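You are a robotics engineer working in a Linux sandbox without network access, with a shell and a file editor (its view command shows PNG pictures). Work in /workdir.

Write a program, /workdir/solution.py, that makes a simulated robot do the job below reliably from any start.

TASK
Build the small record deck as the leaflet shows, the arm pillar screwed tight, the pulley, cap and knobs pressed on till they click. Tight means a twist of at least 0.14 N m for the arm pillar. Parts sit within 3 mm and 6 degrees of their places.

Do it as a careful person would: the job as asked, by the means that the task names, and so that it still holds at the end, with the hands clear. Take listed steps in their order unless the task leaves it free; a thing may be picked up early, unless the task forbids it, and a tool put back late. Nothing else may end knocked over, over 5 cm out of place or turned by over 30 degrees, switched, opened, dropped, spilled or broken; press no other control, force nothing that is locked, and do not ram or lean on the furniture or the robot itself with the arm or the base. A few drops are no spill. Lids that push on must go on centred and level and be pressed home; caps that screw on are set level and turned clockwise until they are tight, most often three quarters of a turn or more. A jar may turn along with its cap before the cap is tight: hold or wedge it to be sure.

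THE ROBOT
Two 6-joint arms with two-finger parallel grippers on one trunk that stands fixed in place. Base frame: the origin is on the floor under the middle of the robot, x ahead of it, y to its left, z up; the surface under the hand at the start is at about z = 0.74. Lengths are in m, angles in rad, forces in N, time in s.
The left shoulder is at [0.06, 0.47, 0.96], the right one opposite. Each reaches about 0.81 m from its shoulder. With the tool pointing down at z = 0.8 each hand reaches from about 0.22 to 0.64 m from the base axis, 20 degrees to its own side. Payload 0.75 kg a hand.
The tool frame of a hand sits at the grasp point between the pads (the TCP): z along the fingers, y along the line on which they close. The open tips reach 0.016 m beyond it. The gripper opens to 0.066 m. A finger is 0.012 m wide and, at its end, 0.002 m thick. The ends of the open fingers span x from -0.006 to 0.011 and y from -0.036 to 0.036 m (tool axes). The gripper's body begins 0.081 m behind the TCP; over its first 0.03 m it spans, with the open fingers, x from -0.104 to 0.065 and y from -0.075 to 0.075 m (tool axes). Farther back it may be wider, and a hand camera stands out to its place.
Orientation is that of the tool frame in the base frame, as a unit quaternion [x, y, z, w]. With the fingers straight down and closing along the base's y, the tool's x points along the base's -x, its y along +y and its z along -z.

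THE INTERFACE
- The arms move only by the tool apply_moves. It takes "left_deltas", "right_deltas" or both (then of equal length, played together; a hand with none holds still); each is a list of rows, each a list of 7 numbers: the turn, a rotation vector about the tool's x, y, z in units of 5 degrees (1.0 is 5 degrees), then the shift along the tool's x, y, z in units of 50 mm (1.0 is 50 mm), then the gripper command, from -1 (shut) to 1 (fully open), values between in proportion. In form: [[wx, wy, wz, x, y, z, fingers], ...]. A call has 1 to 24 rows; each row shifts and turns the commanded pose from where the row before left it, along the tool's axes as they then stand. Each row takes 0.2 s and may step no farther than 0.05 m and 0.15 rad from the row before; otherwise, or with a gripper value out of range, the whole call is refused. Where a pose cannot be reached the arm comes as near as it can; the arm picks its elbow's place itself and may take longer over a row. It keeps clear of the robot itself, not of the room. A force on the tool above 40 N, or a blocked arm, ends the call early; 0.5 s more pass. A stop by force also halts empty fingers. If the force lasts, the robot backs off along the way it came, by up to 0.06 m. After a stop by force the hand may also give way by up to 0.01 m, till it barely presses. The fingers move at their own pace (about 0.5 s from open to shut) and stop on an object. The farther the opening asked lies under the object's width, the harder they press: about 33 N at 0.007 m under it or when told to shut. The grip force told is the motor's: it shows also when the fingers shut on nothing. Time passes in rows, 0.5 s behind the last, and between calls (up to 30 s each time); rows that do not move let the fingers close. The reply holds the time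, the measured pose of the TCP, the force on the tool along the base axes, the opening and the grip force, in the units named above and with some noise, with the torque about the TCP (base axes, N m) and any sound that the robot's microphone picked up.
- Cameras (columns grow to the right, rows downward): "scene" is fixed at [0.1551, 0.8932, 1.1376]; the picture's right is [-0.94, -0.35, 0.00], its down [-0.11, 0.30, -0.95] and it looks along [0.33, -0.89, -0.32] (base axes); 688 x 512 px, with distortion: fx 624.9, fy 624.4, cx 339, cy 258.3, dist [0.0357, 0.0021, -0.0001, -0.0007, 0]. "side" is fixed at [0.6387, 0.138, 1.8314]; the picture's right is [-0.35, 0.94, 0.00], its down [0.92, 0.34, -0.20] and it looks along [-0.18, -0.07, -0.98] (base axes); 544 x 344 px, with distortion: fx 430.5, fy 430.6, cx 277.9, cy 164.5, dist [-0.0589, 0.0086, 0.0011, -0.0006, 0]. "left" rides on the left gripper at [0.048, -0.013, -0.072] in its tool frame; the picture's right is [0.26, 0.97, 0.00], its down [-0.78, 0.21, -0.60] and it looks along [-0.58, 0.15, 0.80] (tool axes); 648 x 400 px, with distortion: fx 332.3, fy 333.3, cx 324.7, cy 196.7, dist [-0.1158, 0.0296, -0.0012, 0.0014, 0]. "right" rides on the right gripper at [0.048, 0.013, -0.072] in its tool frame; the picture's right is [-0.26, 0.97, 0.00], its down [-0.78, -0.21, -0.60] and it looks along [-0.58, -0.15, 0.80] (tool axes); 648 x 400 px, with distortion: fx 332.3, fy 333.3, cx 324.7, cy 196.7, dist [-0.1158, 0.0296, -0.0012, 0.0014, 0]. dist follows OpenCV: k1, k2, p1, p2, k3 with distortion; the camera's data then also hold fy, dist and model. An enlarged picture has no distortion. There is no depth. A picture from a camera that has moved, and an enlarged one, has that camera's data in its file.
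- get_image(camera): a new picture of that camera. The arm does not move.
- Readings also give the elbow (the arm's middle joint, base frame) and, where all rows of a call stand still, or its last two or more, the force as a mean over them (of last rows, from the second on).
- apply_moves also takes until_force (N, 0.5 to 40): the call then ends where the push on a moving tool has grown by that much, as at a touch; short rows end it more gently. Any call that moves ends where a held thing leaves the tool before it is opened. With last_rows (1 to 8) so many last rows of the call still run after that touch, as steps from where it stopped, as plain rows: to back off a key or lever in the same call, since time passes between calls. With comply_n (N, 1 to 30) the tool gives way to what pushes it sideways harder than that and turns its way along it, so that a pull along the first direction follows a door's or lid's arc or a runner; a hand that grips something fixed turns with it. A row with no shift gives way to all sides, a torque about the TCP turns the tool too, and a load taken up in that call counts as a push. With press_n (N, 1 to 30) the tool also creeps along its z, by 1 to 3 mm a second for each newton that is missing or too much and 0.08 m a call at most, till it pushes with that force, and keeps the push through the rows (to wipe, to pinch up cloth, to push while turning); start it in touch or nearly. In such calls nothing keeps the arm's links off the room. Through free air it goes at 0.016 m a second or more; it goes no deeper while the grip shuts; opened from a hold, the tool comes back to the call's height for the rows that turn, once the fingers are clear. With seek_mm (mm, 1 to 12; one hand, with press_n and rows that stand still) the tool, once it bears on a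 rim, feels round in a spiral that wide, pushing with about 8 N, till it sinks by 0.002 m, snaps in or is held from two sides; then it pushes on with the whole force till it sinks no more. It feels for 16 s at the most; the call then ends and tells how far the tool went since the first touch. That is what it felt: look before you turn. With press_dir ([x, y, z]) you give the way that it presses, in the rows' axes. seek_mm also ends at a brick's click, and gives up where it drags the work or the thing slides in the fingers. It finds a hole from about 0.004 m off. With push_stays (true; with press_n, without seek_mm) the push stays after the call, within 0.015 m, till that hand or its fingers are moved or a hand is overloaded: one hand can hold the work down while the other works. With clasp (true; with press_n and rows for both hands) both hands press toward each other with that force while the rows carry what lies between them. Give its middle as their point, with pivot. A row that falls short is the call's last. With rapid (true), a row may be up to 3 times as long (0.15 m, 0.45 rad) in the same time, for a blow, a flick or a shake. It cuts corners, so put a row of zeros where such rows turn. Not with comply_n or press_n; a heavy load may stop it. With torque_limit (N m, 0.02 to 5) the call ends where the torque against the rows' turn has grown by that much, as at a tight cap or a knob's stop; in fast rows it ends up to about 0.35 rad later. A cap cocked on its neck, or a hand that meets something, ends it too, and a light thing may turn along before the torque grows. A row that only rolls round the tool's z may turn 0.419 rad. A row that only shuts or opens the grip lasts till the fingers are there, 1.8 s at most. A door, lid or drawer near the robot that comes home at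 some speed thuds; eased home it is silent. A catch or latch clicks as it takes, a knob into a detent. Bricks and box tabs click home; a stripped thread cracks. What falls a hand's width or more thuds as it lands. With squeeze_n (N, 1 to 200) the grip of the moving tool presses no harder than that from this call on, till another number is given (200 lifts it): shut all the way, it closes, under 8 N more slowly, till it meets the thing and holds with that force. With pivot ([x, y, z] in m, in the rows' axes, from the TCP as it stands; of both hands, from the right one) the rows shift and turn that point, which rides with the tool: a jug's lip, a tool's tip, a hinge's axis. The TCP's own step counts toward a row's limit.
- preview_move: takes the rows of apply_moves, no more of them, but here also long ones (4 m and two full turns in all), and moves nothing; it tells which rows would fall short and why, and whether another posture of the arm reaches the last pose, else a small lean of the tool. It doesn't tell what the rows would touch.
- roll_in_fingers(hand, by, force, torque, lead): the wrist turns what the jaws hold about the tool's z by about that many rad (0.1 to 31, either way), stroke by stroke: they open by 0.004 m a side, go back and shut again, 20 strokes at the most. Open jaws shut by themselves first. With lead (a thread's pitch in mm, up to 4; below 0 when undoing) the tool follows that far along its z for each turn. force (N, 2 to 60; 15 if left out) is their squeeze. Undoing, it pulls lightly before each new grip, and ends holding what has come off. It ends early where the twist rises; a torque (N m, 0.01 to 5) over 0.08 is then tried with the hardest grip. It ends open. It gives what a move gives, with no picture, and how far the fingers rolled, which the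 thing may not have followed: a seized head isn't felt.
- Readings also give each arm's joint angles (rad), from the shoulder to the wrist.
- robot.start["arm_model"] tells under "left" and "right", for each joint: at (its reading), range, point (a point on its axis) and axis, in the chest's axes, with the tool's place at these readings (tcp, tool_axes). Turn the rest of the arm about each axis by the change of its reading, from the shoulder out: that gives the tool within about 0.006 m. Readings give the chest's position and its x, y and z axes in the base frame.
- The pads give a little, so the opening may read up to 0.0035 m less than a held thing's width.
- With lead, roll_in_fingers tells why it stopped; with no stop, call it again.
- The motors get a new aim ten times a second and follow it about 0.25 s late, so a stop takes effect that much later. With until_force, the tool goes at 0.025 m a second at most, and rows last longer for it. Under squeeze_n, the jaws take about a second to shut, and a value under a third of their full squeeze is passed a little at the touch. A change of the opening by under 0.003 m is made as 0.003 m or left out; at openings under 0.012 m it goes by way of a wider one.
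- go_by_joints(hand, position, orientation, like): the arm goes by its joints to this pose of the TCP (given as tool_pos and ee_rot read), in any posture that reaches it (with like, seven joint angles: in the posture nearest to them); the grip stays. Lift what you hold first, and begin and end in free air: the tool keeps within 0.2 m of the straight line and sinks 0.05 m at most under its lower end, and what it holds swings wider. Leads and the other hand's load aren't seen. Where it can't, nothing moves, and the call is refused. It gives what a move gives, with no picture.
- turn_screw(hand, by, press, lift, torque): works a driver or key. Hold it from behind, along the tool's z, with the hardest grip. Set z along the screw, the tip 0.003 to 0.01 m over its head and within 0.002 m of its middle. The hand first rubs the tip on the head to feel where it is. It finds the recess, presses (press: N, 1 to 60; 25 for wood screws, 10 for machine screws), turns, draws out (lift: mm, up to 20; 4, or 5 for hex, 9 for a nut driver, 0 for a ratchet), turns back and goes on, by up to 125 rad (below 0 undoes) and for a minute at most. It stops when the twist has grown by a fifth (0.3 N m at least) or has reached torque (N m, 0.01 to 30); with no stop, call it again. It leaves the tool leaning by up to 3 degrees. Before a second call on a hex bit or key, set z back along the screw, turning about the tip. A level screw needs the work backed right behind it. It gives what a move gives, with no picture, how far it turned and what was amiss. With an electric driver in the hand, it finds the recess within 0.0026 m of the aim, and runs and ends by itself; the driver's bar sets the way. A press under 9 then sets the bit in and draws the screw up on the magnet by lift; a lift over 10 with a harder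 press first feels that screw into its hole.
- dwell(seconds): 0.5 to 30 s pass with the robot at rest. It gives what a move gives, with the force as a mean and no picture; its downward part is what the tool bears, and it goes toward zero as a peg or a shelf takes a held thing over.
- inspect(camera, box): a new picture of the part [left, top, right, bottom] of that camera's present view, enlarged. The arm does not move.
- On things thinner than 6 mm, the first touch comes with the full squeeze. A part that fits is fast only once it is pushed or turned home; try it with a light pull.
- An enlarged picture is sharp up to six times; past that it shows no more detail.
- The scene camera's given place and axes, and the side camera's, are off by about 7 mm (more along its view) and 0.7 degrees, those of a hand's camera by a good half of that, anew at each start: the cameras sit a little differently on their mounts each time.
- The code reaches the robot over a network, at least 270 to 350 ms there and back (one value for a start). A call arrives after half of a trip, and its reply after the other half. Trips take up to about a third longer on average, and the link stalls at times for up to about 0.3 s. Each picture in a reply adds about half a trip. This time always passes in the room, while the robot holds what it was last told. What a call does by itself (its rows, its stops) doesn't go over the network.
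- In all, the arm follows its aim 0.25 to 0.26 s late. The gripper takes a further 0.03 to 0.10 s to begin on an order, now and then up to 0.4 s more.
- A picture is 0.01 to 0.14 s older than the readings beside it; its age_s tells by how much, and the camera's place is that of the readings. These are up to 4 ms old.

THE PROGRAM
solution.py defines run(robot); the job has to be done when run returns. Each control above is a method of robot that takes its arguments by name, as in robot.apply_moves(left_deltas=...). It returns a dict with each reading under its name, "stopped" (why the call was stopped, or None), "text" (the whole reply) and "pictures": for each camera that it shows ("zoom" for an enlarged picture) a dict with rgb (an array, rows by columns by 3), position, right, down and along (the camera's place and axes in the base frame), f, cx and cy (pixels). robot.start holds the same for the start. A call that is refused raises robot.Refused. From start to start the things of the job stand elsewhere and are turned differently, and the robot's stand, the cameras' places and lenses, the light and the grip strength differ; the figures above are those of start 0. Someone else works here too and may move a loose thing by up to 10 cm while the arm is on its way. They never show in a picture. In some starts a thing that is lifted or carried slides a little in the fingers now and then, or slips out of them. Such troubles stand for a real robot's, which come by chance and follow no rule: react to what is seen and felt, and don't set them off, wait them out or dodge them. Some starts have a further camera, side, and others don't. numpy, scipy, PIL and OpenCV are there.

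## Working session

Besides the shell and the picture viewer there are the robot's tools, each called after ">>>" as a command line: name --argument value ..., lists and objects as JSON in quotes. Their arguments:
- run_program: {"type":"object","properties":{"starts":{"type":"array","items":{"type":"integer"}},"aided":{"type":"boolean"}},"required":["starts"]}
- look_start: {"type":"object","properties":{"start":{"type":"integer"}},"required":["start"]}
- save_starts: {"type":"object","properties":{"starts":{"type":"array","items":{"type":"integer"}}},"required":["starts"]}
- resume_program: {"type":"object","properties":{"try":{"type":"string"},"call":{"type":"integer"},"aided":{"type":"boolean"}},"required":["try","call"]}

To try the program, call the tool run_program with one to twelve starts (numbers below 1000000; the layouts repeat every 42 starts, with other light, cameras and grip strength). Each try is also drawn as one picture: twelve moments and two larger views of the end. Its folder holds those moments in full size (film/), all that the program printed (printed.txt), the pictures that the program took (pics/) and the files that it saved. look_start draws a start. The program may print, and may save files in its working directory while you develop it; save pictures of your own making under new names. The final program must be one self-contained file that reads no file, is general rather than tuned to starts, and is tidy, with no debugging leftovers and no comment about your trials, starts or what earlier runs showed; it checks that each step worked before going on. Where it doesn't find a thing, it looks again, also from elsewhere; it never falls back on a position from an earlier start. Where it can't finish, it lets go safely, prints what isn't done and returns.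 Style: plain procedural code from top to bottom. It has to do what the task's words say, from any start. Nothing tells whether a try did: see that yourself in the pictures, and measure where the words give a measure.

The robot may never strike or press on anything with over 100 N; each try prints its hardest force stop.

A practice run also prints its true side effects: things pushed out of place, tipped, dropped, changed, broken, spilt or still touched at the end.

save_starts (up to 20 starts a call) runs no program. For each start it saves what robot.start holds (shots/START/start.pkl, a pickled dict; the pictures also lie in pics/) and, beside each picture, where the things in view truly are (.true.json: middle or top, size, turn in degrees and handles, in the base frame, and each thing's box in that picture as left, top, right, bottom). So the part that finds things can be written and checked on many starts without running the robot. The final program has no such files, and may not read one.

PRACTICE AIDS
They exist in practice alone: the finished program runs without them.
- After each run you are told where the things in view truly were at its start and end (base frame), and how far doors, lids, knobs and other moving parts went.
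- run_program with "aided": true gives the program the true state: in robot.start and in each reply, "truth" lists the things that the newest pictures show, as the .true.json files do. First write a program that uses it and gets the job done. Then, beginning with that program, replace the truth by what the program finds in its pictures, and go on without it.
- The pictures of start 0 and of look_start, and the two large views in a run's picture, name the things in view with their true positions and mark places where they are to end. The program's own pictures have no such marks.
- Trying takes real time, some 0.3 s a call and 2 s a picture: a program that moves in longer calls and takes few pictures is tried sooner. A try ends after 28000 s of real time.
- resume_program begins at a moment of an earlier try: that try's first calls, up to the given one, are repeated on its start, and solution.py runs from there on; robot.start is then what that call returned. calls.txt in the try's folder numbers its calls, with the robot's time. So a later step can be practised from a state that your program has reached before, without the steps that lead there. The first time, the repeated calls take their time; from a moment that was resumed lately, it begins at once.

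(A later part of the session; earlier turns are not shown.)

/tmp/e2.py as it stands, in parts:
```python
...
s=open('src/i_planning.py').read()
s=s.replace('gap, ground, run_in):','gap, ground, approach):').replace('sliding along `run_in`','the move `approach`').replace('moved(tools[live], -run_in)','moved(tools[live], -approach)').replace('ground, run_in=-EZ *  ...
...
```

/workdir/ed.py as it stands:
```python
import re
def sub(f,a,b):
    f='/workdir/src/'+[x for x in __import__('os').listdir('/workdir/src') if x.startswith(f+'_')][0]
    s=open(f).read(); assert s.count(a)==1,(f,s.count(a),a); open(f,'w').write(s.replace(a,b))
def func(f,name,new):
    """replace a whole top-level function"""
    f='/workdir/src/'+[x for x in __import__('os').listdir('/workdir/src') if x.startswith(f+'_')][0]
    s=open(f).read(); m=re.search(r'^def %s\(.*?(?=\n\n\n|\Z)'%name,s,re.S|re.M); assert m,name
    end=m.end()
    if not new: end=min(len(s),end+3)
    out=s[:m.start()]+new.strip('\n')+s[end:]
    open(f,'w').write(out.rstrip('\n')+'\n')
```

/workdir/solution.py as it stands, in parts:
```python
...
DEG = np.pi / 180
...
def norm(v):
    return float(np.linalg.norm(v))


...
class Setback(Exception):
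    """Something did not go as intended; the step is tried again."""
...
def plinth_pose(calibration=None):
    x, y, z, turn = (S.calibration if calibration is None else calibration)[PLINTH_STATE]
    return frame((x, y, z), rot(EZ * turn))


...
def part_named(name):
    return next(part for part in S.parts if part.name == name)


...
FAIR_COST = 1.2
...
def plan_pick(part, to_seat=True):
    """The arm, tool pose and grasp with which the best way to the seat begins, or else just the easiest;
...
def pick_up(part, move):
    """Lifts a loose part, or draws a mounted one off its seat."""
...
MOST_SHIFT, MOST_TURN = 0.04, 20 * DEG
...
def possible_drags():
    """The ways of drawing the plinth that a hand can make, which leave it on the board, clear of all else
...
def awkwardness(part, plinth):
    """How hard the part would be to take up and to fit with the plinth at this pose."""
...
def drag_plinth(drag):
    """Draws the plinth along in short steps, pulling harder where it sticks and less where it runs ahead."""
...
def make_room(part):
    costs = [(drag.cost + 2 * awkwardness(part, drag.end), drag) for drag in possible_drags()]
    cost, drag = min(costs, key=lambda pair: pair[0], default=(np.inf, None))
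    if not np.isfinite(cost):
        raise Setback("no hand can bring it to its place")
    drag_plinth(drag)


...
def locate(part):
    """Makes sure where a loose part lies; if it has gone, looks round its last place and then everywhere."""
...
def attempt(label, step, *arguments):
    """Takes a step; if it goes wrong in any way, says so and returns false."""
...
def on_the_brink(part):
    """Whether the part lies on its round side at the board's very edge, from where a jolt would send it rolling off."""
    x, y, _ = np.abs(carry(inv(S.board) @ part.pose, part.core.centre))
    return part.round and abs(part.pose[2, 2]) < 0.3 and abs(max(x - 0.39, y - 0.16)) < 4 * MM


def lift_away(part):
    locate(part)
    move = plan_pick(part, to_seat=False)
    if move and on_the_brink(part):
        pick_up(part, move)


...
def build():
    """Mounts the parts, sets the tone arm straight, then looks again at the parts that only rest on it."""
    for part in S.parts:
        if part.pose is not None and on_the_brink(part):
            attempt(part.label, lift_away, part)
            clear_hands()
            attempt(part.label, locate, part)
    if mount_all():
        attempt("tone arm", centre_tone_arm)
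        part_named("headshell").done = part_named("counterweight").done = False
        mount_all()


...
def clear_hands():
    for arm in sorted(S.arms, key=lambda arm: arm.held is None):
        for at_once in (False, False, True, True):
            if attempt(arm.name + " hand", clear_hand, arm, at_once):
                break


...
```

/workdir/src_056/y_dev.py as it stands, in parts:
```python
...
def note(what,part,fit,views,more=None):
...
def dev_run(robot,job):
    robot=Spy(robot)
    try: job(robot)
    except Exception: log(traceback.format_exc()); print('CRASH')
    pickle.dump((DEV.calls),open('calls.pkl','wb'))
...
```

```bash
cd /workdir; cat src/m_room.py; grep -n "def press_margin\|def fitting_cost\|def press_pose\|^def " src/l_fastening.py; sed -n 1,62p src/l_fastening.py; ls runs/056_start397794/film runs/056_start760695/film | tr '\n' ' '; ls runs/056_start397794/pics | grep png | head -70 | tr '\n' ' '
```

```text
# ---------------------------------------------------------------- making room
# Where the plinth stands so that a part or its seat is out of reach, it is drawn aside by one of its bare posts.

FEET = np.array([(x, y, 0) for x in (-122, 122) for y in (-82, 82)]) * MM
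MOST_SHIFT, MOST_TURN = 0.04, 20 * DEG
POST = SimpleNamespace(symmetries=np.array([np.eye(4), END_FOR_END]), mass=0,
                       grasps=grasps_of(cylinder(3, -10, 0, "metal").solids, [((0, 0, -3.5), EX, 6)]))


def place_plinth(pose):
    S.calibration[PLINTH_STATE] = *pose[:3, 3], heading(pose[:3, 0])


def dragged(pose, post, shift):
    """The plinth's pose after this point of it has been drawn along, with its four feet sliding."""
    for _ in range(8):
        lever = pose[:3, :3] @ post
        turn = np.cross(lever, shift / 8)[2] / (FEET[0] @ FEET[0] + lever @ lever)
        pose = shifted(turned_about(pose, carry(pose, post), turn), shift / 8)
    return pose


def overhang(pose):
    """How far the outermost foot of the plinth would stand beyond the board's edge."""
    return (np.abs(carry(inv(S.board) @ pose, FEET)) - BOARD.corners.max(0))[:, :2].max()


def possible_drags():
    """The ways of drawing the plinth that a hand can make, which leave it on the board, clear of all else
    and near where it first stood."""
    pose, ground = plinth_pose(), ground_map(bodies())
    floor = ground_map(bodies()[:2] + [(part.shape, part.pose) for part in S.parts if part.pose is not None and not part.mounted])
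    outline_points, drags = skin(SimpleNamespace(solids=SHAPES["plinth"].solids[:1]), 5 * MM), []
    for part in S.parts:
        post = part.seat[:3, 3] + EZ * part.depth
        for angle in np.arange(0, 2 * np.pi, np.pi / 8) if part.name in ("idler", "pillar", "knob") and not part.mounted else ():
            way = rot(EZ * angle) @ EX
            costs, tools = grasp_costs(POST, POST.grasps, frame(carry(pose, post), rot(EZ * angle)), ground)
            for distance in np.arange(0.01, 0.085, 0.01):
                end = dragged(pose, post, way * distance)
                change = twist_between(S.first_plinth, end)
                reached = [np.where(reach_margin(arm, moved(own, way * (distance + 0.01))) > 0.05, 0, np.inf)
                           for arm, own in zip(S.arms, tools)]
                efforts = costs + POST.grasps.costs + reached
                if (not np.isfinite(efforts).any() or norm(change[:2]) > MOST_SHIFT or abs(change[5]) > MOST_TURN
                        or overhang(end) > max(overhang(pose), -0.01)
                        or height_at(floor[ROOMY], carry(end, outline_points)).max() > S.board[2, 3] + 6 * MM):
                    break
                n, grasp = np.unravel_index(efforts.argmin(), efforts.shape)
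                drags.append(SimpleNamespace(arm=S.arms[n], tool=inv(pose) @ tools[n, grasp], post=post, way=way,
                                             distance=distance, end=end, cost=efforts.min() + 4 * distance))
    return drags


def fitting_cost(part):
    """How hard the part is to seat or to press home, whichever is worse; pressing needs some reach to spare."""
    seating = seat_costs(part, part.grasps, ground_map(bodies([part])))[0].min()
    if part.fastening != "click":
        return seating
    pressing, arm, tool, _ = plan_press(part)
    return max(seating, min(pressing + 25 * max(0.08 - reach_margin(arm, tool), 0), 4))


def awkwardness(part, plinth):
    """How hard the part would be to take up and to fit with the plinth at this pose."""
    now = plinth_pose()
    place_plinth(plinth)
    cost, ground = fitting_cost(part), ground_map(bodies([part]))
    if np.isfinite(cost) and part.pose is not None:
        cost += min(grasp_costs(part, part.grasps, pose_of(part), ground, liberty=liberty)[0].min() for liberty in LIBERTIES[:40:8])
    place_plinth(now)
    return cost


def stranded_knob(part):
    """A knob whose seat is all but out of reach, while the post that this part is about to cover can still be drawn."""
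    if part.name not in ("pillar", "knob") or part.looked_ahead:
        return None
    part.looked_ahead = True
    return next((knob for knob in S.parts if knob.name == "knob" and not knob.mounted and fitting_cost(knob) > FAIR_COST), None)


def grip_post(arm, tool):
    """Shuts the fingers on a post of the plinth. One view leaves its distance in doubt, so after a miss they go farther."""
    arm.width = POST.grasps.widths[0]
    arm.opening = arm.width + FINGER_ROOM
    go(arm, backed(plinth_pose() @ tool, BACK_OFF))
    sight_plinth(shot(arm), mounted_things())
    S.plinth_sure = False
    for farther in (0, 3 * MM, 5.5 * MM):
        reach_for(arm, plinth_pose() @ tool @ frame(farther * unit(PAD_POINTS[1] - arm.mount[:3, 3])), FINGER_ROOM)
        set_fingers(arm, 0)
        note('post', None, None, [], (farther, arm.gap))
        if arm.gap > 2 * MM:
            return
        let_go(arm)
    raise Setback("the fingers have missed the plinth's post")


def drag_plinth(drag):
    """Draws the plinth along in short steps, pulling harder where it sticks and less where it runs ahead."""
    arm, point, force = drag.arm, PAD_POINTS[1], 6
    grip_post(arm, drag.tool)
    start = true_tool(arm)
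    goal, short = shifted(start, drag.way * drag.distance), drag.distance
    for _ in range(40):
        step = min(short, 6 * MM)
        aim = reading_for(arm, shifted(goal, -drag.way * (short - step))) + strain_for(arm, drag.way * force, point)
        if short < 4 * MM or force > 26 or arm.gap < 2 * MM or not follow(arm, np.array([aim] * 2), free=False):
            break
        short, before = miss_of(arm, goal, point, drag.way)[1], short
        force = max(force + min(600 * (step - before + short), 2.5), 0)
        note('drag', None, None, [], np.r_[force, short * 1000, miss_of(arm, goal, point, drag.way)[0] * 1000, force_on(arm), arm.gap * 1000])
    place_plinth(dragged(plinth_pose(), drag.post, (carry(true_tool(arm), point) - carry(start, point)) * (1, 1, 0)))
    loosen_plinth(5 * MM, 2 * DEG)
    let_go(arm)
    find_plinth()


def make_room(part):
    costs = [(drag.cost + 2 * awkwardness(part, drag.end), drag) for drag in possible_drags()]
    cost, drag = min(costs, key=lambda pair: pair[0], default=(np.inf, None))
    if not np.isfinite(cost):
        raise Setback("no hand can bring it to its place")
    note('room', part, None, [], (drag.arm.name, drag.post, drag.way, drag.distance, drag.cost, cost))
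    drag_plinth(drag)
10:def plan_press(part):
25:def touch_top(arm, tool, tip):
40:def rock_home(part, arm, tip):
59:def press_home(part):
74:def plan_stroke(part):
93:def is_tight(twists):
99:def screw_tight(part, short):


# ---------------------------------------------------------------- pressing and screwing

PRESSING_FORCES = (10, 14) + (17,) * 7 + (21,) * 8 + (25,) * 8
THREAD_PITCH = 1.25 * MM
TIGHT_TWIST = 0.14  # N m


def plan_press(part):
    """The easiest way to press on the middle of the part's top, where it sits or is to sit: its cost, the arm,
    the tool's pose and the point of the tips that does it."""
    pose, ground = pose_of(part) if part.mounted else base_pose(part) @ part.seat, ground_map(bodies([part]))
    top, options = carry(pose, part.middle) + EZ * part.middle[2], []
    ways = [(turn, tilt) for tilt in GRASP_TILTS[:10] for turn in np.arange(-0.9, 1, 0.3)]
    for arm in S.arms:
        turns = [tool_turned(heading(top - arm.shoulder) + turn, tilt) for turn, tilt in ways]
        tips = [FINGER_TIP - EX * np.clip(30 * R[2, 0], -5, 5) * MM for R in turns]
        tools = np.array([frame(top - R @ tip, R) for R, tip in zip(turns, tips)])
        costs = tool_costs(arm, moved(tools, -EZ * 2 * MM), 0, ground, -EZ * 0.02) + [abs(turn) * tilt for turn, tilt in ways]
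        options.append((costs.min(), arm, tools[costs.argmin()], tips[costs.argmin()]))
    return min(options, key=lambda option: option[0])


def touch_top(arm, tool, tip):
    """Sets the shut finger tips lightly on the middle of the part's top."""
    go(arm, shifted(tool, EZ * 0.015))
    must(glide(arm, shifted(tool, EZ * 0.006), stride=0.008))
    close_in(arm, tool, tip, -EZ, 1 * MM, 0.8 * MM, 2.5 * MM)
    stalls = 0
    for _ in range(6):
        across, short = miss_of(arm, tool, tip, -EZ)
        must(nudge(arm, tip, 0.6 * across * (short > -0.5 * MM) - EZ * (max(short, 0) + 1.5 * MM), -EZ, free=False))
        stalls += short < 1 * MM and short - miss_of(arm, tool, tip, -EZ)[1] < 0.4 * MM
        note('touch', None, None, [], np.r_[force_on(arm), (carry(true_tool(arm), tip) - carry(tool, tip)) * 1000])
        if stalls > 1 or (short < 1 * MM and force_on(arm)[2] > 3.5):
            return


def rock_home(part, arm, tip):
    """Presses ever harder till there is a click. A part only clicks while it stands straight, and a slanted hand
    cocks it, so the tips rock it to and fro, less hard than would make them slip."""
    start, way = carry(true_tool(arm), tip), 1 if part.efforts % 2 else -1
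    outward, aside = unit((start - arm.shoulder) * (1, 1, 0)), np.zeros(3)
    slant = true_tool(arm)[:3, 2] @ outward
    for force in PRESSING_FORCES:
        pressed = lean(arm, aside - EZ * force, tip)
        drift = (carry(true_tool(arm), tip) - start) * (1, 1, 0)
        note('press', None, None, [], np.r_[force, aside @ outward, force_on(arm), np.r_[drift @ outward, np.cross(outward, drift)[2], carry(true_tool(arm), tip)[2] - start[2]] * 1000, 0])
        if not pressed or part.fastened or norm(drift) > 4.5 * MM or norm(force_on(arm)) > 36:
            return
        aside = aside - 1000 * (drift - outward * (drift @ outward))
        if drift @ outward * way > 0.9 * MM or aside @ outward * way > (0.4 + 0.5 * slant * way) * force:
            aside, way = aside - outward * way * 7, -way
        elif force > PRESSING_FORCES[0]:
            aside = aside + outward * way * 3.5


def press_home(part):
    """Presses on the part's top with the shut finger tips, to make it click."""
    cost, arm, tool, tip = plan_press(part)
    note('press plan', part, None, [], (arm.name, round(angle_between(tool[:3, 2], -EZ) / DEG), round(cost, 2)))
runs/056_start397794/film: 00_0s.png 01_97s.png 02_164s.png 03_384s.png 04_593s.png 05_1005s.png 06_1238s.png 07_1694s.png 08_2098s.png 09_2875s.png 10_3362s.png 11_3913s.png  runs/056_start760695/film: 00_0s.png 01_56s.png 02_119s.png 03_228s.png 04_360s.png 05_569s.png 06_788s.png 07_1032s.png 08_1276s.png 09_1570s.png 10_1938s.png 11_2328s.png 000_left.png 000_right.png 000_scene.png 000_side.png 004_scene.png 007_right.png 009_right.png 012_right.png 015_right.png 017_right.png 020_right.png 022_right.png 026_left.png 029_left.png 031_left.png 034_left.png 036_left.png 039_left.png 041_left.png 045_left.png 047_left.png 050_left.png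 052_left.png 055_left.png 057_left.png 060_left.png 062_left.png 065_left.png 067_left.png 070_left.png 074_right.png 076_right.png 078_right.png 081_right.png 083_right.png 085_right.png 088_right.png 090_right.png 092_right.png 095_right.png 097_right.png 1001_right.png 1003_zoom.png 1005_zoom.png 1009_left.png 1011_left.png 1013_left.png 1015_left.png 1017_left.png 1019_left.png 101_left.png 1021_left.png 1024_right.png 1026_right.png 1028_right.png 1030_right.png 1032_zoom.png 1034_zoom.png 1036_right.png 1038_right.png 1040_right.png 1042_zoom.png 1044_zoom.png 1046_right.png 1048_right.png 104_zoom.png 1050_right.png 1052_right.png 1056_left.png 1058_left.png 
```

View /workdir/runs/056_start397794/film.png

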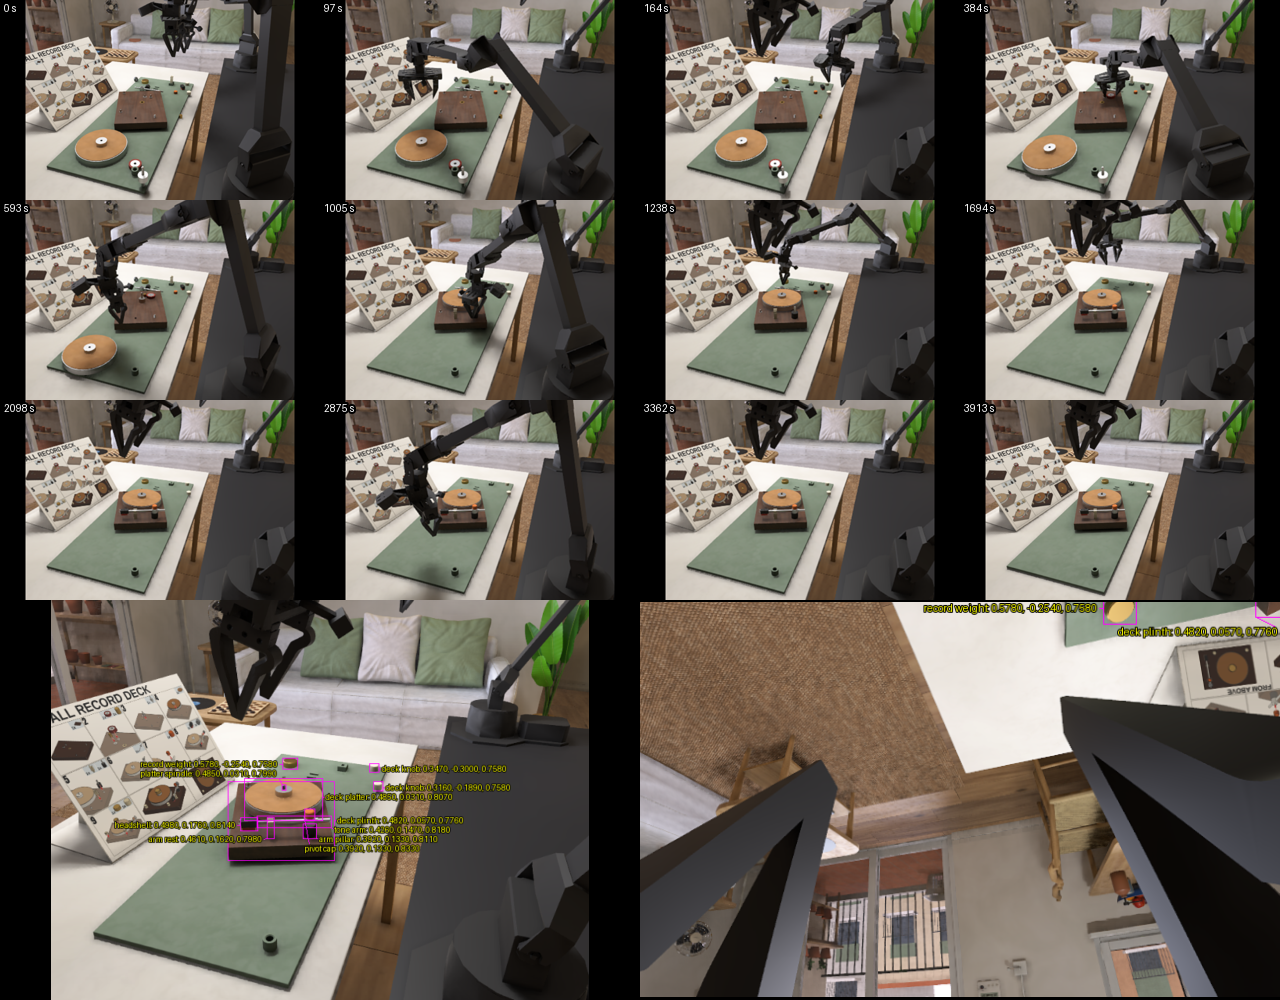

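View /workdir/runs/056_start760695/film.png

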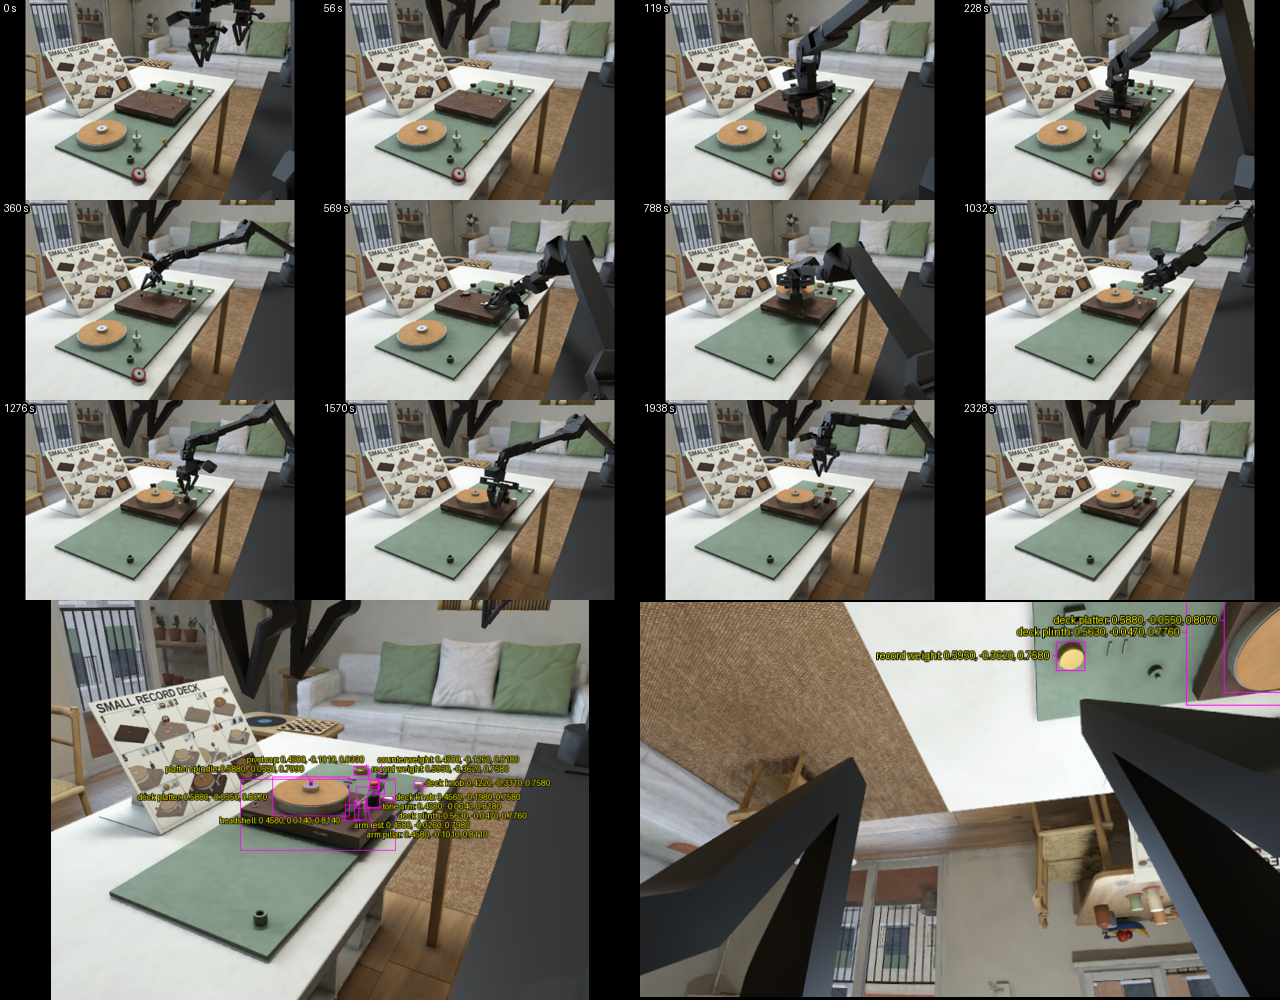

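```bash
cd /workdir && python3 - <<'E'
import cv2,glob,numpy as np
fs=sorted(glob.glob('runs/056_start397794/film/*.png'))[:8]
ims=[]
for f in fs:
    im=cv2.imread(f); h,w=im.shape[:2]
    c=cv2.resize(im[int(.33*h):int(.53*h),int(.27*w):int(.57*w)],(360,180),interpolation=cv2.INTER_CUBIC); cv2.putText(c,f[-12:-4],(2,14),0,.5,(0,0,255)); ims.append(c)
z=sorted(glob.glob('runs/056_start397794/pics/???_zoom.png'))[:4]+['runs/056_start397794/pics/%s.png'%n for n in('085_right','088_right','090_right','092_right','095_right','097_right','076_right','078_right')]
for f in z:
    c=cv2.resize(cv2.imread(f),(360,220)); cv2.putText(c,f[-13:-4],(2,14),0,.5,(0,0,255)); ims.append(c)
cv2.imwrite('tmp/m.png',np.vstack([np.hstack(ims[i:i+4]) for i in range(0,20,4)]))
E
cat exp/pl2.py; cat dev.py | head -50; grep -n "^def overload" -A12 src/*.py | cut -d- -f3-; grep -n "JOINT_LOW" src/d_arms.py | head -3; grep -h "room\|plan knob\|press plan" runs/042_start{33,75,117}/log.txt | cut -c1-200;  grep -h "found\|examine counter\|plan counter" runs/026_start12/log.txt runs/037_start54/log.txt | cut -c1-250
```

```text
from dev import *
exec(open('/workdir/exp/pl1.py').read().split("if __name__")[0])
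load('012_start2'); 
def drag_plinth(d):
    global s
    s+='[drag %s %s %dmm]'%(d.arm.name[0],(d.post[:2]*1000).round(),d.distance*1000); place_plinth(d.end)
import dev; dev.drag_plinth=drag_plinth
for st in map(int,sys.argv[1:]):
    S.parts=list_parts(); layout(st,np.random.default_rng(st)); out=[]; t0=time.time(); S.first_plinth=plinth_pose()
    for p in S.parts:
        s=''
        for k in range(7):
            if p.pose is None: s+='?'; break
            stranded=stranded_knob(p)
            m=None if stranded else plan_pick(p)
            if m is None:
                try: make_room(stranded or p); continue
                except Setback:
                    s+='NOROOM'
                    if stranded: continue
                    break
            s+='%s%d'%(m.arm.name[0].upper(),round(angle_between(p.grasps.poses[m.grasp][:3,2],-EZ)/DEG))+('(%.1f)'%m.own_cost if m.own_cost>0.6 else '')
            a=m.arm; a.held=p; a.grasp=inv(p.grasps.poses[m.grasp]); a.gap=m.width; p.pose=None
            r=plan_place(a,m.places); a.held=None
            if r is None: s+='NOPLACE'; break
            if r[1]:
                if m.cost-m.own_cost>0.8: s+='{%.1f}'%(m.cost-m.own_cost)
                break
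            p.pose=r[0]@a.grasp
        p.pose=inv(plinth_pose())@base_pose(p)@p.seat; p.mounted=True
        out.append(p.name[:3]+':'+s)
    print(st,'%ds'%(time.time()-t0),*out,flush=True)
import os, glob, pickle, json, sys, time
ROOT=os.path.dirname(os.path.abspath(__file__)) if '__file__' in globals() and 'dev.py' in __file__ else '/workdir'
def source(): return ''.join(open(f).read() for f in sorted(glob.glob('/workdir/src/[a-w]_*.py')))
exec(compile(source(),'lib','exec'))
np.set_printoptions(precision=3,suppress=True,linewidth=200)
from mont import mont
def draw(view,items,scale=1,crop=None):
    img=np.ascontiguousarray(view.rgb[:,:,::-1]); 
    if scale!=1: img=cv2.resize(img,None,fx=scale,fy=scale,interpolation=cv2.INTER_CUBIC)
    allp=[]
    for k,(shape,T) in enumerate(items):
        e,px,n,d=visible_edges(shape,T,view,3/scale)
        px=(px+0.5)*scale-0.5; allp.append(px)
        for p in px: cv2.circle(img,(int(p[0]*16),int(p[1]*16)),8,[(0,255,0),(255,0,255),(0,255,255),(255,255,0)][k%4],-1,cv2.LINE_AA,4)
    if crop and len(allp[0]):
        lo=np.maximum(allp[0].min(0)-crop,0).astype(int); hi=(allp[0].max(0)+crop).astype(int); img=img[lo[1]:hi[1],lo[0]:hi[0]]
    return img
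def fitsz(img,w,h):
    s=min(w/img.shape[1],h/img.shape[0]); return cv2.resize(img,None,fx=s,fy=s,interpolation=cv2.INTER_AREA if s<1 else cv2.INTER_CUBIC)
NAMES={'deck plinth':'plinth','idler wheel':'idler','platter spindle':'spindle','deck platter':'platter','record weight':'weight','arm rest':'rest','tone arm':'arm','counterweight':'counterweight','headshell':'headshell','motor pulley':'pulley','arm pillar':'pillar','pivot cap':'cap','deck knob':'knob'}
def true_pose(t):
    n=NAMES[t['name']]; R=rot(EZ*t['yaw']*DEG); c=np.array(t['centre'])
    if n=='plinth': return frame([c[0],c[1],0.75+PLINTH_TOP],R)
    if n=='counterweight': R=R@rot(EX*np.pi/2)
    s=SHAPES[n].corners; return frame(c-R@(s.min(0)+s.max(0))/2,R)
class FakeRobot: pass
def load(run):
    """offline state from a run's dev.pkl"""
    import glob
    d=pickle.load(open(f'/workdir/runs/{run}/dev.pkl','rb'))
    S.board,S.parts,S.arms,S.clicks=None,[],[],0
    for n,name in enumerate(('left','right')):
        S.arms.append(SimpleNamespace(name=name,shoulder=SHOULDERS[name],held=None,grasp=None,opening=FULL_GAP,gap=0.066,state=slice(n*len(ARM_SPREADS),(n+1)*len(ARM_SPREADS)),mount=d['mounts'][name][0],given_mount=d['mounts'][name][1]))
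    views=[]
    for p in d['views']:
        p=dict(p); rgb=cv2.imdecode(p.pop('png'),1); arm=S.arms[p.pop('arm')=='right']
        v=SimpleNamespace(**p,rgb=rgb,levels=[rgb],cache={},arm=arm)
        v.carried=[(fingers(v.gap),np.eye(4))]; place_view(v,v.tool); views.append(v)
    S.calibration,S.doubt=d['cal'],d['doubt']; S.prior=(S.calibration.copy(),S.doubt); S.sightings=[]
    return d,views
U6=np.r_[[1000]*3,[57.3]*3]
SURVEYS=(2,3,5,6,7,9,10,11,13,14,15,16)
def survey_run(st,run='012'):
    d,views=load(f'{run}_start{st}'); S.board=d['board']
    th={}
    for f in glob.glob(f'/workdir/shots/{st%42}/pics/*.true.json'):
        for t in json.load(open(f))['things']: th[(t['name'],tuple(t['centre']))]=t
    th=list(th.values()); B=[t for t in th if 'board' in t['name']][0]; P=[t for t in th if t['name']=='deck plinth'][0]
    off=np.r_[(plinth_pose()[:3,3]-P['centre'])[:2],S.board[2,3]-0.75]
    S.random=np.random.default_rng(0)
src/d_arms.py:72:def overload(arm, T, mass):
    """By how many kg m the arm and a mass in its hand bear on the shoulder more than its motor raises with ease,
    for one tool pose or a stack of them. From 0.1 on it can only hold the arm or lower it."""
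    q = joints_for(arm, T)
    elbow = UPPER_ARM[0] * np.cos(q[..., 1]) + UPPER_ARM[2] * np.sin(q[..., 1])
    wrist = elbow + FOREARM * np.sin(q[..., 1] + q[..., 2])
    hand = wrist + HAND * (T[..., 0, 2] * np.cos(q[..., 0]) + T[..., 1, 2] * np.sin(q[..., 0]))
    return np.clip(0.925 * elbow + 0.903 * wrist + (0.514 + mass) * hand - 1.145, 0, None)


def joint_errors(arm, q, calibration):
    own = calibration[arm.state]
    return own[:6] + np.r_[0, own[6:11] * gravity_levers(arm, q)]
11:JOINT_LOW, JOINT_HIGH = np.array([-1.7, -1.2, 0.45, -2.4, 0.3, -2.9]), np.array([1.7, 1.17, 2.85, 2.4, 1.95, 2.9])
106:    return ((q > JOINT_LOW + margin) & (q < JOINT_HIGH - margin)).all(-1)
 175  723 #75 press plan pulley  ('right', 45, np.float64(0.18))
 417 1406 #251 room knob  ('right', array([ 0.06, -0.08,  0.01]), array([-0.71,  0.71,  0.  ]), np.float64(0.04), np.float64(0.5852992527375533), np.float64(1.7931395678604634))
 683 2157 #428 press plan cap  ('right', 0, np.float64(0.0))
 847 2540 #577 room knob  ('left', array([ 0.06, -0.08,  0.01]), array([-0., -1.,  0.]), np.float64(0.01), np.float64(0.27373749648376006), np.float64(1.5397067574520804))
 873 2665 #592 room knob  ('left', array([ 0.06, -0.08,  0.01]), array([-0., -1.,  0.]), np.float64(0.01), np.float64(0.299080462081151), np.float64(1.0665433832252205))
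 898 2735 #604 plan knob  ('right', 48, np.float64(0.26), np.float64(5.05))
 921 2793 #617 plan knob  ('right', 0, np.float64(0.18), np.float64(3.38))
 945 2843 #631 plan knob  ('left', 46, np.float64(0.39), np.float64(0.77))
 987 2941 #669 press plan knob  ('left', 42, np.float64(0.15))
1009 2978 #685 plan knob  ('right', 25, np.float64(0.23), np.float64(0.35))
1041 3047 #715 press plan knob  ('left', 18, np.float64(0.01))
 135  634 #42 press plan pulley  ('right', 45, np.float64(0.18))
 383 1390 #227 room knob  ('right', array([ 0.06, -0.08,  0.01]), array([-0.71,  0.71,  0.  ]), np.float64(0.04), np.float64(0.5884977232099321), np.float64(1.7932123864869882))
 694 2316 #442 press plan cap  ('right', 0, np.float64(0.0))
 845 2677 #573 room knob  ('left', array([ 0.06, -0.08,  0.01]), array([-0.38, -0.92,  0.  ]), np.float64(0.01), np.float64(0.3378307177827504), np.float64(1.467854242711736))
 871 2796 #586 room knob  ('left', array([ 0.06, -0.08,  0.01]), array([0.71, 0.71, 0.  ]), np.float64(0.01), np.float64(0.25005680012107373), np.float64(1.1665745734982331))
 898 2913 #602 room knob  ('left', array([ 0.06, -0.08,  0.01]), array([-0.38, -0.92,  0.  ]), np.float64(0.01), np.float64(0.3363888630201138), np.float64(1.4660359732982369))
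 927 2992 #618 plan knob  ('right', 38, np.float64(0.22), np.float64(6.29))
 950 3047 #630 plan knob  ('right', 0, np.float64(0.18), np.float64(4.62))
 972 3104 #642 plan knob  ('left', 16, np.float64(0.24), np.float64(2.24))
 994 3156 #654 plan knob  ('left', 45, np.float64(0.26), np.float64(0.69))
1028 3231 #685 press plan knob  ('left', 45, np.float64(0.16))
1048 3268 #699 plan knob  ('right', 25, np.float64(0.26), np.float64(0.48))
1079 3331 #728 press plan knob  ('left', 18, np.float64(0.01))
 144  640 #48 press plan pulley  ('right', 45, np.float64(0.19))
 304 1193 #162 room platter  ('right', array([0.1 , 0.06, 0.01]), array([-0.92, -0.38,  0.  ]), np.float64(0.02), np.float64(0.19889136089711595), np.float64(0.4122731263989279))
 444 1583 #274 room knob  ('left', array([ 0.06, -0.08,  0.01]), array([-0.38,  0.92,  0.  ]), np.float64(0.03), np.float64(0.7008614277880013), np.float64(4.267261755264016))
 782 2506 #512 press plan cap  ('right', 0, np.float64(0.0))
 975 2904 #684 room knob  ('left', array([ 0.06, -0.08,  0.01]), array([-0.38, -0.92,  0.  ]), np.float64(0.01), np.float64(0.3257492950937851), np.float64(5.281325509920392))
1002 2973 #698 plan knob  ('right', 42, np.float64(0.26), np.float64(5.08))
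1024 3024 #711 plan knob  ('right', 30, np.float64(0.55), np.float64(3.73))
1046 3077 #723 plan knob  ('right', 25, np.float64(0.22), np.float64(3.4))
1068 3129 #736 plan knob  ('right', 4, np.float64(0.19), np.float64(4.59))
1096 3197 #751 plan knob  ('left', 11, np.float64(0.25), np.float64(2.37))
1120 3256 #763 plan knob  ('left', 38, np.float64(0.25), np.float64(0.8))
1151 3320 #791 press plan knob  ('left', 45, np.float64(0.24))
1169 3353 #803 plan knob  ('right', 25, np.float64(0.28), np.float64(0.38))
1197 3406 #829 press plan knob  ('left', 18, np.float64(0.01))
  79  302 #2 found plinth  ['pull 0.53', 'idle 0.73', 'spin 0.67', 'plat 0.74', 'rest 0.53', 'pill 0.60', 'arm 0.57', 'cap 0.74', 'head 0.47', 'coun 0.37', 'weig 0.76', 'knob 0.50', 'knob 0.37']
 794 2371 #512 examine counterweight merit 0.71 edge 0.74 n 413 at [ 643.51 -250.46  762.58] axis [ 0.52 -0.85  0.  ] 
 794 2372 #513 plan counterweight  ('right', 18, np.float64(0.26), np.float64(0.41))
  77  312 #2 found plinth  ['pull 0.49', 'idle 0.67', 'spin 0.55', 'plat 0.64', 'rest 0.51', 'pill 0.60', 'arm 0.45', 'cap 0.69', 'head 0.49', 'coun 0.68', 'knob 0.47', 'knob 0.38', 'weig 0.76']
  81  337 #3 examine counterweight merit 0.69 edge 0.77 n 451 at [ 642.45 -249.34  763.17] axis [-0.51  0.86  0.01] 
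 123  484 #15 examine counterweight merit 0.25 edge 0.35 n 271 at [ 472.78 -121.64  765.18] axis [-0.01  1.   -0.04] 
 149  538 #26 examine counterweight merit 0.65 edge 0.77 n 397 at [355.26  68.19 762.85] axis [ 0.87 -0.49  0.  ] 
 820 2276 #529 examine counterweight merit 0.63 edge 0.72 n 376 at [355.88  67.44 762.86] axis [-0.87  0.5  -0.  ] 
 820 2291 #530 plan counterweight  ('left', 40, np.float64(0.39), np.float64(1.83))
 844 2367 #544 examine counterweight merit 0.59 edge 0.71 n 484 at [544.86 386.45 762.19] axis [ 0.51  0.86 -0.  ] 
 844 2368 #545 plan counterweight  ('left', 0, np.float64(0.08), np.float64(0.13))
```

View /workdir/tmp/m.png

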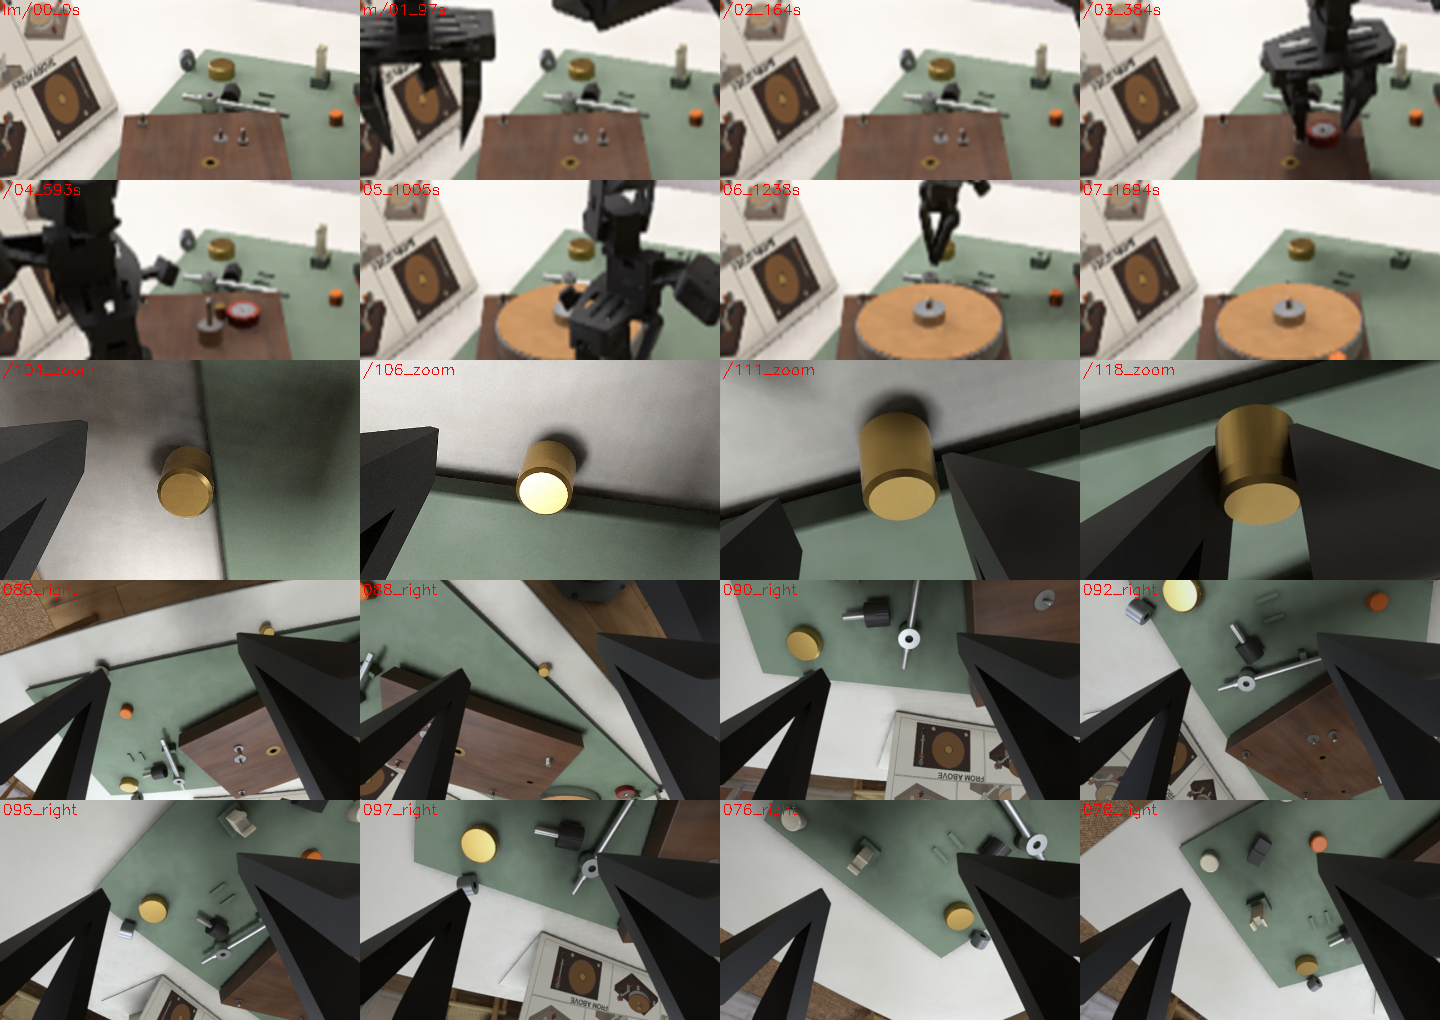

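```bash
cd /workdir && cat > tmp/e.py <<'E'
from ed import *
func('n','lift_away','''def keep_from_rolling(part):
    """Looks closely at the part and, if it lies on the brink, moves it to a safe spot."""
    locate(part)
    move = plan_pick(part, to_seat=False) if on_the_brink(part) else None
    if move:
        pick_up(part, move)
        clear_hands()
        locate(part)
''')
sub('n','''        if part.pose is not None and on_the_brink(part):
            attempt(part.label, lift_away, part)
            clear_hands()
            attempt(part.label, locate, part)
''','''        may_roll = part.name == "counterweight" or (part.pose is not None and on_the_brink(part))
        if may_roll and not attempt(part.label, keep_from_rolling, part):
            clear_hands()
            attempt(part.label, locate, part)
''')
sub('m','MOST_SHIFT, MOST_TURN = 0.04, 20 * DEG','SMALL_SHIFT, MOST_SHIFT, MOST_TURN = 0.04, 0.1, 20 * DEG')
sub('m','''distance=distance, end=end, cost=efforts.min() + 4 * distance))''','''distance=distance, end=end, cost=efforts.min() + 4 * distance, shift=norm(change[:2])))''')
func('m','make_room','''def make_room(part):
    """Draws the plinth to where the part is easiest to fit; far from its first place only if a small shift won't do."""
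    drags, options = possible_drags(), [(np.inf, None)]
    for far in (False, True):
        options += [(drag.cost + far + 2 * awkwardness(part, drag.end), drag) for drag in drags if (drag.shift > SMALL_SHIFT) == far]
        cost, drag = min(options, key=lambda option: option[0])
        if cost < 3 * FAIR_COST:
            break
    if drag is None:
        raise Setback("no hand can bring it to its place")
    note('room', part, None, [], (drag.arm.name, drag.post, drag.way, drag.distance, drag.cost, cost, drag.shift))
    drag_plinth(drag)
''')
E
PYTHONPATH=. python3 tmp/e.py; cat > exp/run_d.py <<'E'
plain_mount_all=mount_all
def mount_all(): return plain_mount_all() if plinth_pose()[0,3]>0.52 or part_named('pulley').done else False
whole_job=run
def run(robot): dev_run(robot,whole_job)
E
./mk exp/run_d.py; grep -n "^def build" -B14 -A14 solution.py; grep -n "^def make_room" -B2 -A16 solution.py | tail -8; rm -rf runs/056*/pics
```

```text
2901 solution.py
2778-
2779-
2780-def mount_all():
2781-    """Mounts what is not done, always the first such part in the leaflet; false if one cannot be mounted."""
2782-    for _ in range(2 * len(S.parts)):
2783-        part = next((part for part in S.parts if not part.done), None)
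2784-        if part is None:
2785-            return True
2786-        note('checkpoint', part, None, [])
2787-        if not mount(part):
2788-            break
2789-    return False
2790-
2791-
2792:def build():
2793-    """Mounts the parts, sets the tone arm straight, then looks again at the parts that only rest on it."""
2794-    for part in S.parts:
2795-        may_roll = part.name == "counterweight" or (part.pose is not None and on_the_brink(part))
2796-        if may_roll and not attempt(part.label, keep_from_rolling, part):
2797-            clear_hands()
2798-            attempt(part.label, locate, part)
2799-    if mount_all():
2800-        attempt("tone arm", centre_tone_arm)
2801-        part_named("headshell").done = part_named("counterweight").done = False
2802-        mount_all()
2803-
2804-
2805-def clear_hand(arm, at_once):
2806-    if arm.held and arm.held.pose is not None:
2626-        raise Setback("no hand can bring it to its place")
2627-    note('room', part, None, [], (drag.arm.name, drag.post, drag.way, drag.distance, drag.cost, cost, drag.shift))
2628-    drag_plinth(drag)
2629-
2630-
2631-# ---------------------------------------------------------------- the job
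2632-
2633-TRIES = 10
```

>>> run_program --starts '[760695,397794,96]'

```text
start 760695: the program ran to its end; ended at 3014 s after 1393 calls; force stops 0; side effects: none; picture: runs/057_start760695/film.png
truly, at the start (base frame, m): deck plinth middle [0.587, -0.036, 0.776], turned -180.0 degrees; idler wheel middle [0.418, 0.352, 0.754], turned 14.0 degrees; platter spindle middle [0.495, 0.241, 0.785], turned 159.0 degrees; deck platter middle [0.64, 0.243, 0.767], turned -106.0 degrees; record weight middle [0.595, -0.362, 0.758], turned 148.0 degrees; arm rest middle [0.531, -0.359, 0.776], turned -91.0 degrees; tone arm middle [0.616, -0.22, 0.77], turned -91.0 degrees; counterweight middle [0.473, -0.335, 0.762], turned 90.0 degrees; headshell middle [0.725, -0.276, 0.76], turned -50.0 degrees; motor pulley middle [0.426, 0.172, 0.757], turned 46.0 degrees; arm pillar middle [0.513, -0.288, 0.763], turned 104.0 degrees; pivot cap middle [0.552, -0.269, 0.757], turned 30.0 degrees; deck knob middle [0.456, -0.198, 0.758], turned -169.0 degrees; deck knob middle [0.422, -0.331, 0.758], turned -177.0 degrees; record deck parts board middle [0.58, -0.025, 0.756], turned -91.0 degrees
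truly, at the end (base frame, m): deck plinth middle [0.561, -0.026, 0.776], turned -172.0 degrees; idler wheel middle [0.633, -0.066, 0.795], turned 167.0 degrees; platter spindle middle [0.587, -0.03, 0.799], turned -95.0 degrees; deck platter middle [0.588, -0.031, 0.807], turned -112.0 degrees; record weight middle [0.587, -0.03, 0.832], turned -144.0 degrees; arm rest middle [0.454, -0.02, 0.798], turned -172.0 degrees; tone arm middle [0.459, -0.057, 0.818], turned -172.0 degrees; counterweight middle [0.468, -0.119, 0.818], turned -172.0 degrees; headshell middle [0.448, 0.02, 0.814], turned -172.0 degrees; motor pulley middle [0.639, -0.038, 0.795], turned 28.0 degrees; arm pillar middle [0.464, -0.094, 0.811], turned -81.0 degrees; pivot cap middle [0.464, -0.094, 0.833], turned 58.0 degrees; deck knob middle [0.667, 0.064, 0.796], turned -163.0 degrees; deck knob middle [0.495, 0.046, 0.796], turned 141.0 degrees
spindle: the arm was stopped
spindle: it did not go on
headshell: it cannot be found
The record deck is built.

start 397794: the program ran to its end; ended at 319 s after 123 calls; force stops 0; side effects: none; picture: runs/057_start397794/film.png
truly, at the start (base frame, m): deck plinth middle [0.482, 0.057, 0.776], turned 113.0 degrees; idler wheel middle [0.376, 0.368, 0.756], turned 158.0 degrees; platter spindle middle [0.326, 0.43, 0.785], turned 34.0 degrees; deck platter middle [0.515, 0.325, 0.767], turned -90.0 degrees; record weight middle [0.578, -0.254, 0.758], turned -177.0 degrees; arm rest middle [0.43, -0.275, 0.776], turned -90.0 degrees; tone arm middle [0.513, -0.135, 0.77], turned -90.0 degrees; counterweight middle [0.634, -0.256, 0.762], turned -150.0 degrees; headshell middle [0.36, -0.241, 0.76], turned -146.0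 degrees; motor pulley middle [0.308, 0.031, 0.747], turned -167.0 degrees; arm pillar middle [0.535, -0.182, 0.763], turned 100.0 degrees; pivot cap middle [0.382, -0.176, 0.757], turned -76.0 degrees; deck knob middle [0.347, -0.3, 0.758], turned -49.0 degrees; deck knob middle [0.316, -0.189, 0.758], turned -174.0 degrees; record deck parts board middle [0.475, 0.06, 0.756], turned -90.0 degrees
truly, at the end (base frame, m): deck plinth middle [0.482, 0.057, 0.776], turned 113.0 degrees; idler wheel middle [0.376, 0.368, 0.756], turned 158.0 degrees; platter spindle middle [0.326, 0.43, 0.785], turned 34.0 degrees; deck platter middle [0.515, 0.325, 0.767], turned -90.0 degrees; record weight middle [0.578, -0.254, 0.758], turned -177.0 degrees; arm rest middle [0.43, -0.275, 0.776], turned -90.0 degrees; tone arm middle [0.513, -0.135, 0.77], turned -90.0 degrees; counterweight middle [0.35, 0.067, 0.762], turned -120.0 degrees; headshell middle [0.36, -0.241, 0.76], turned -146.0 degrees; motor pulley middle [0.308, 0.031, 0.747], turned -167.0 degrees; arm pillar middle [0.533, -0.183, 0.763], turned -169.0 degrees; pivot cap middle [0.382, -0.176, 0.757], turned -76.0 degrees; deck knob middle [0.347, -0.3, 0.758], turned -49.0 degrees; deck knob middle [0.316, -0.189, 0.758], turned -174.0 degrees
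Not done: motor pulley is not in its place; idler wheel is not in its place; spindle is not in its place; platter is not in its place; arm rest is not in its place; arm pillar is not in its place; tone arm is not in its place; pivot cap is not in its place; headshell is not in its place; counterweight is not in its place; speed knob is not in its place; volume knob is not in its place; record weight is not in its place

start 96: the program ran to its end; ended at 346 s after 129 calls; force stops 0; side effects: none; picture: runs/057_start96/film.png
truly, at the start (base frame, m): deck plinth middle [0.482, 0.057, 0.776], turned 113.0 degrees; idler wheel middle [0.376, 0.368, 0.756], turned 158.0 degrees; platter spindle middle [0.326, 0.43, 0.785], turned 34.0 degrees; deck platter middle [0.515, 0.325, 0.767], turned -90.0 degrees; record weight middle [0.578, -0.254, 0.758], turned -177.0 degrees; arm rest middle [0.43, -0.275, 0.776], turned -90.0 degrees; tone arm middle [0.513, -0.135, 0.77], turned -90.0 degrees; counterweight middle [0.634, -0.256, 0.762], turned -150.0 degrees; headshell middle [0.36, -0.241, 0.76], turned -146.0 degrees; motor pulley middle [0.308, 0.031, 0.747], turned -167.0 degrees; arm pillar middle [0.535, -0.182, 0.763], turned 100.0 degrees; pivot cap middle [0.382, -0.176, 0.757], turned -76.0 degrees; deck knob middle [0.347, -0.3, 0.758], turned -49.0 degrees; deck knob middle [0.316, -0.189, 0.758], turned -174.0 degrees; record deck parts board middle [0.475, 0.06, 0.756], turned -90.0 degrees
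truly, at the end (base frame, m): deck plinth middle [0.482, 0.057, 0.776], turned 113.0 degrees; idler wheel middle [0.376, 0.368, 0.756], turned 158.0 degrees; platter spindle middle [0.326, 0.43, 0.785], turned 34.0 degrees; deck platter middle [0.515, 0.325, 0.767], turned -90.0 degrees; record weight middle [0.578, -0.254, 0.758], turned -177.0 degrees; arm rest middle [0.43, -0.275, 0.776], turned -90.0 degrees; tone arm middle [0.513, -0.135, 0.77], turned -90.0 degrees; counterweight middle [0.352, 0.063, 0.762], turned -120.0 degrees; headshell middle [0.36, -0.241, 0.76], turned -146.0 degrees; motor pulley middle [0.308, 0.031, 0.747], turned -167.0 degrees; arm pillar middle [0.538, -0.182, 0.763], turned 11.0 degrees; pivot cap middle [0.382, -0.176, 0.757], turned -76.0 degrees; deck knob middle [0.347, -0.3, 0.758], turned -49.0 degrees; deck knob middle [0.316, -0.189, 0.758], turned -174.0 degrees
Not done: motor pulley is not in its place; idler wheel is not in its place; spindle is not in its place; platter is not in its place; arm rest is not in its place; arm pillar is not in its place; tone arm is not in its place; pivot cap is not in its place; headshell is not in its place; counterweight is not in its place; speed knob is not in its place; volume knob is not in its place; record weight is not in its place
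```

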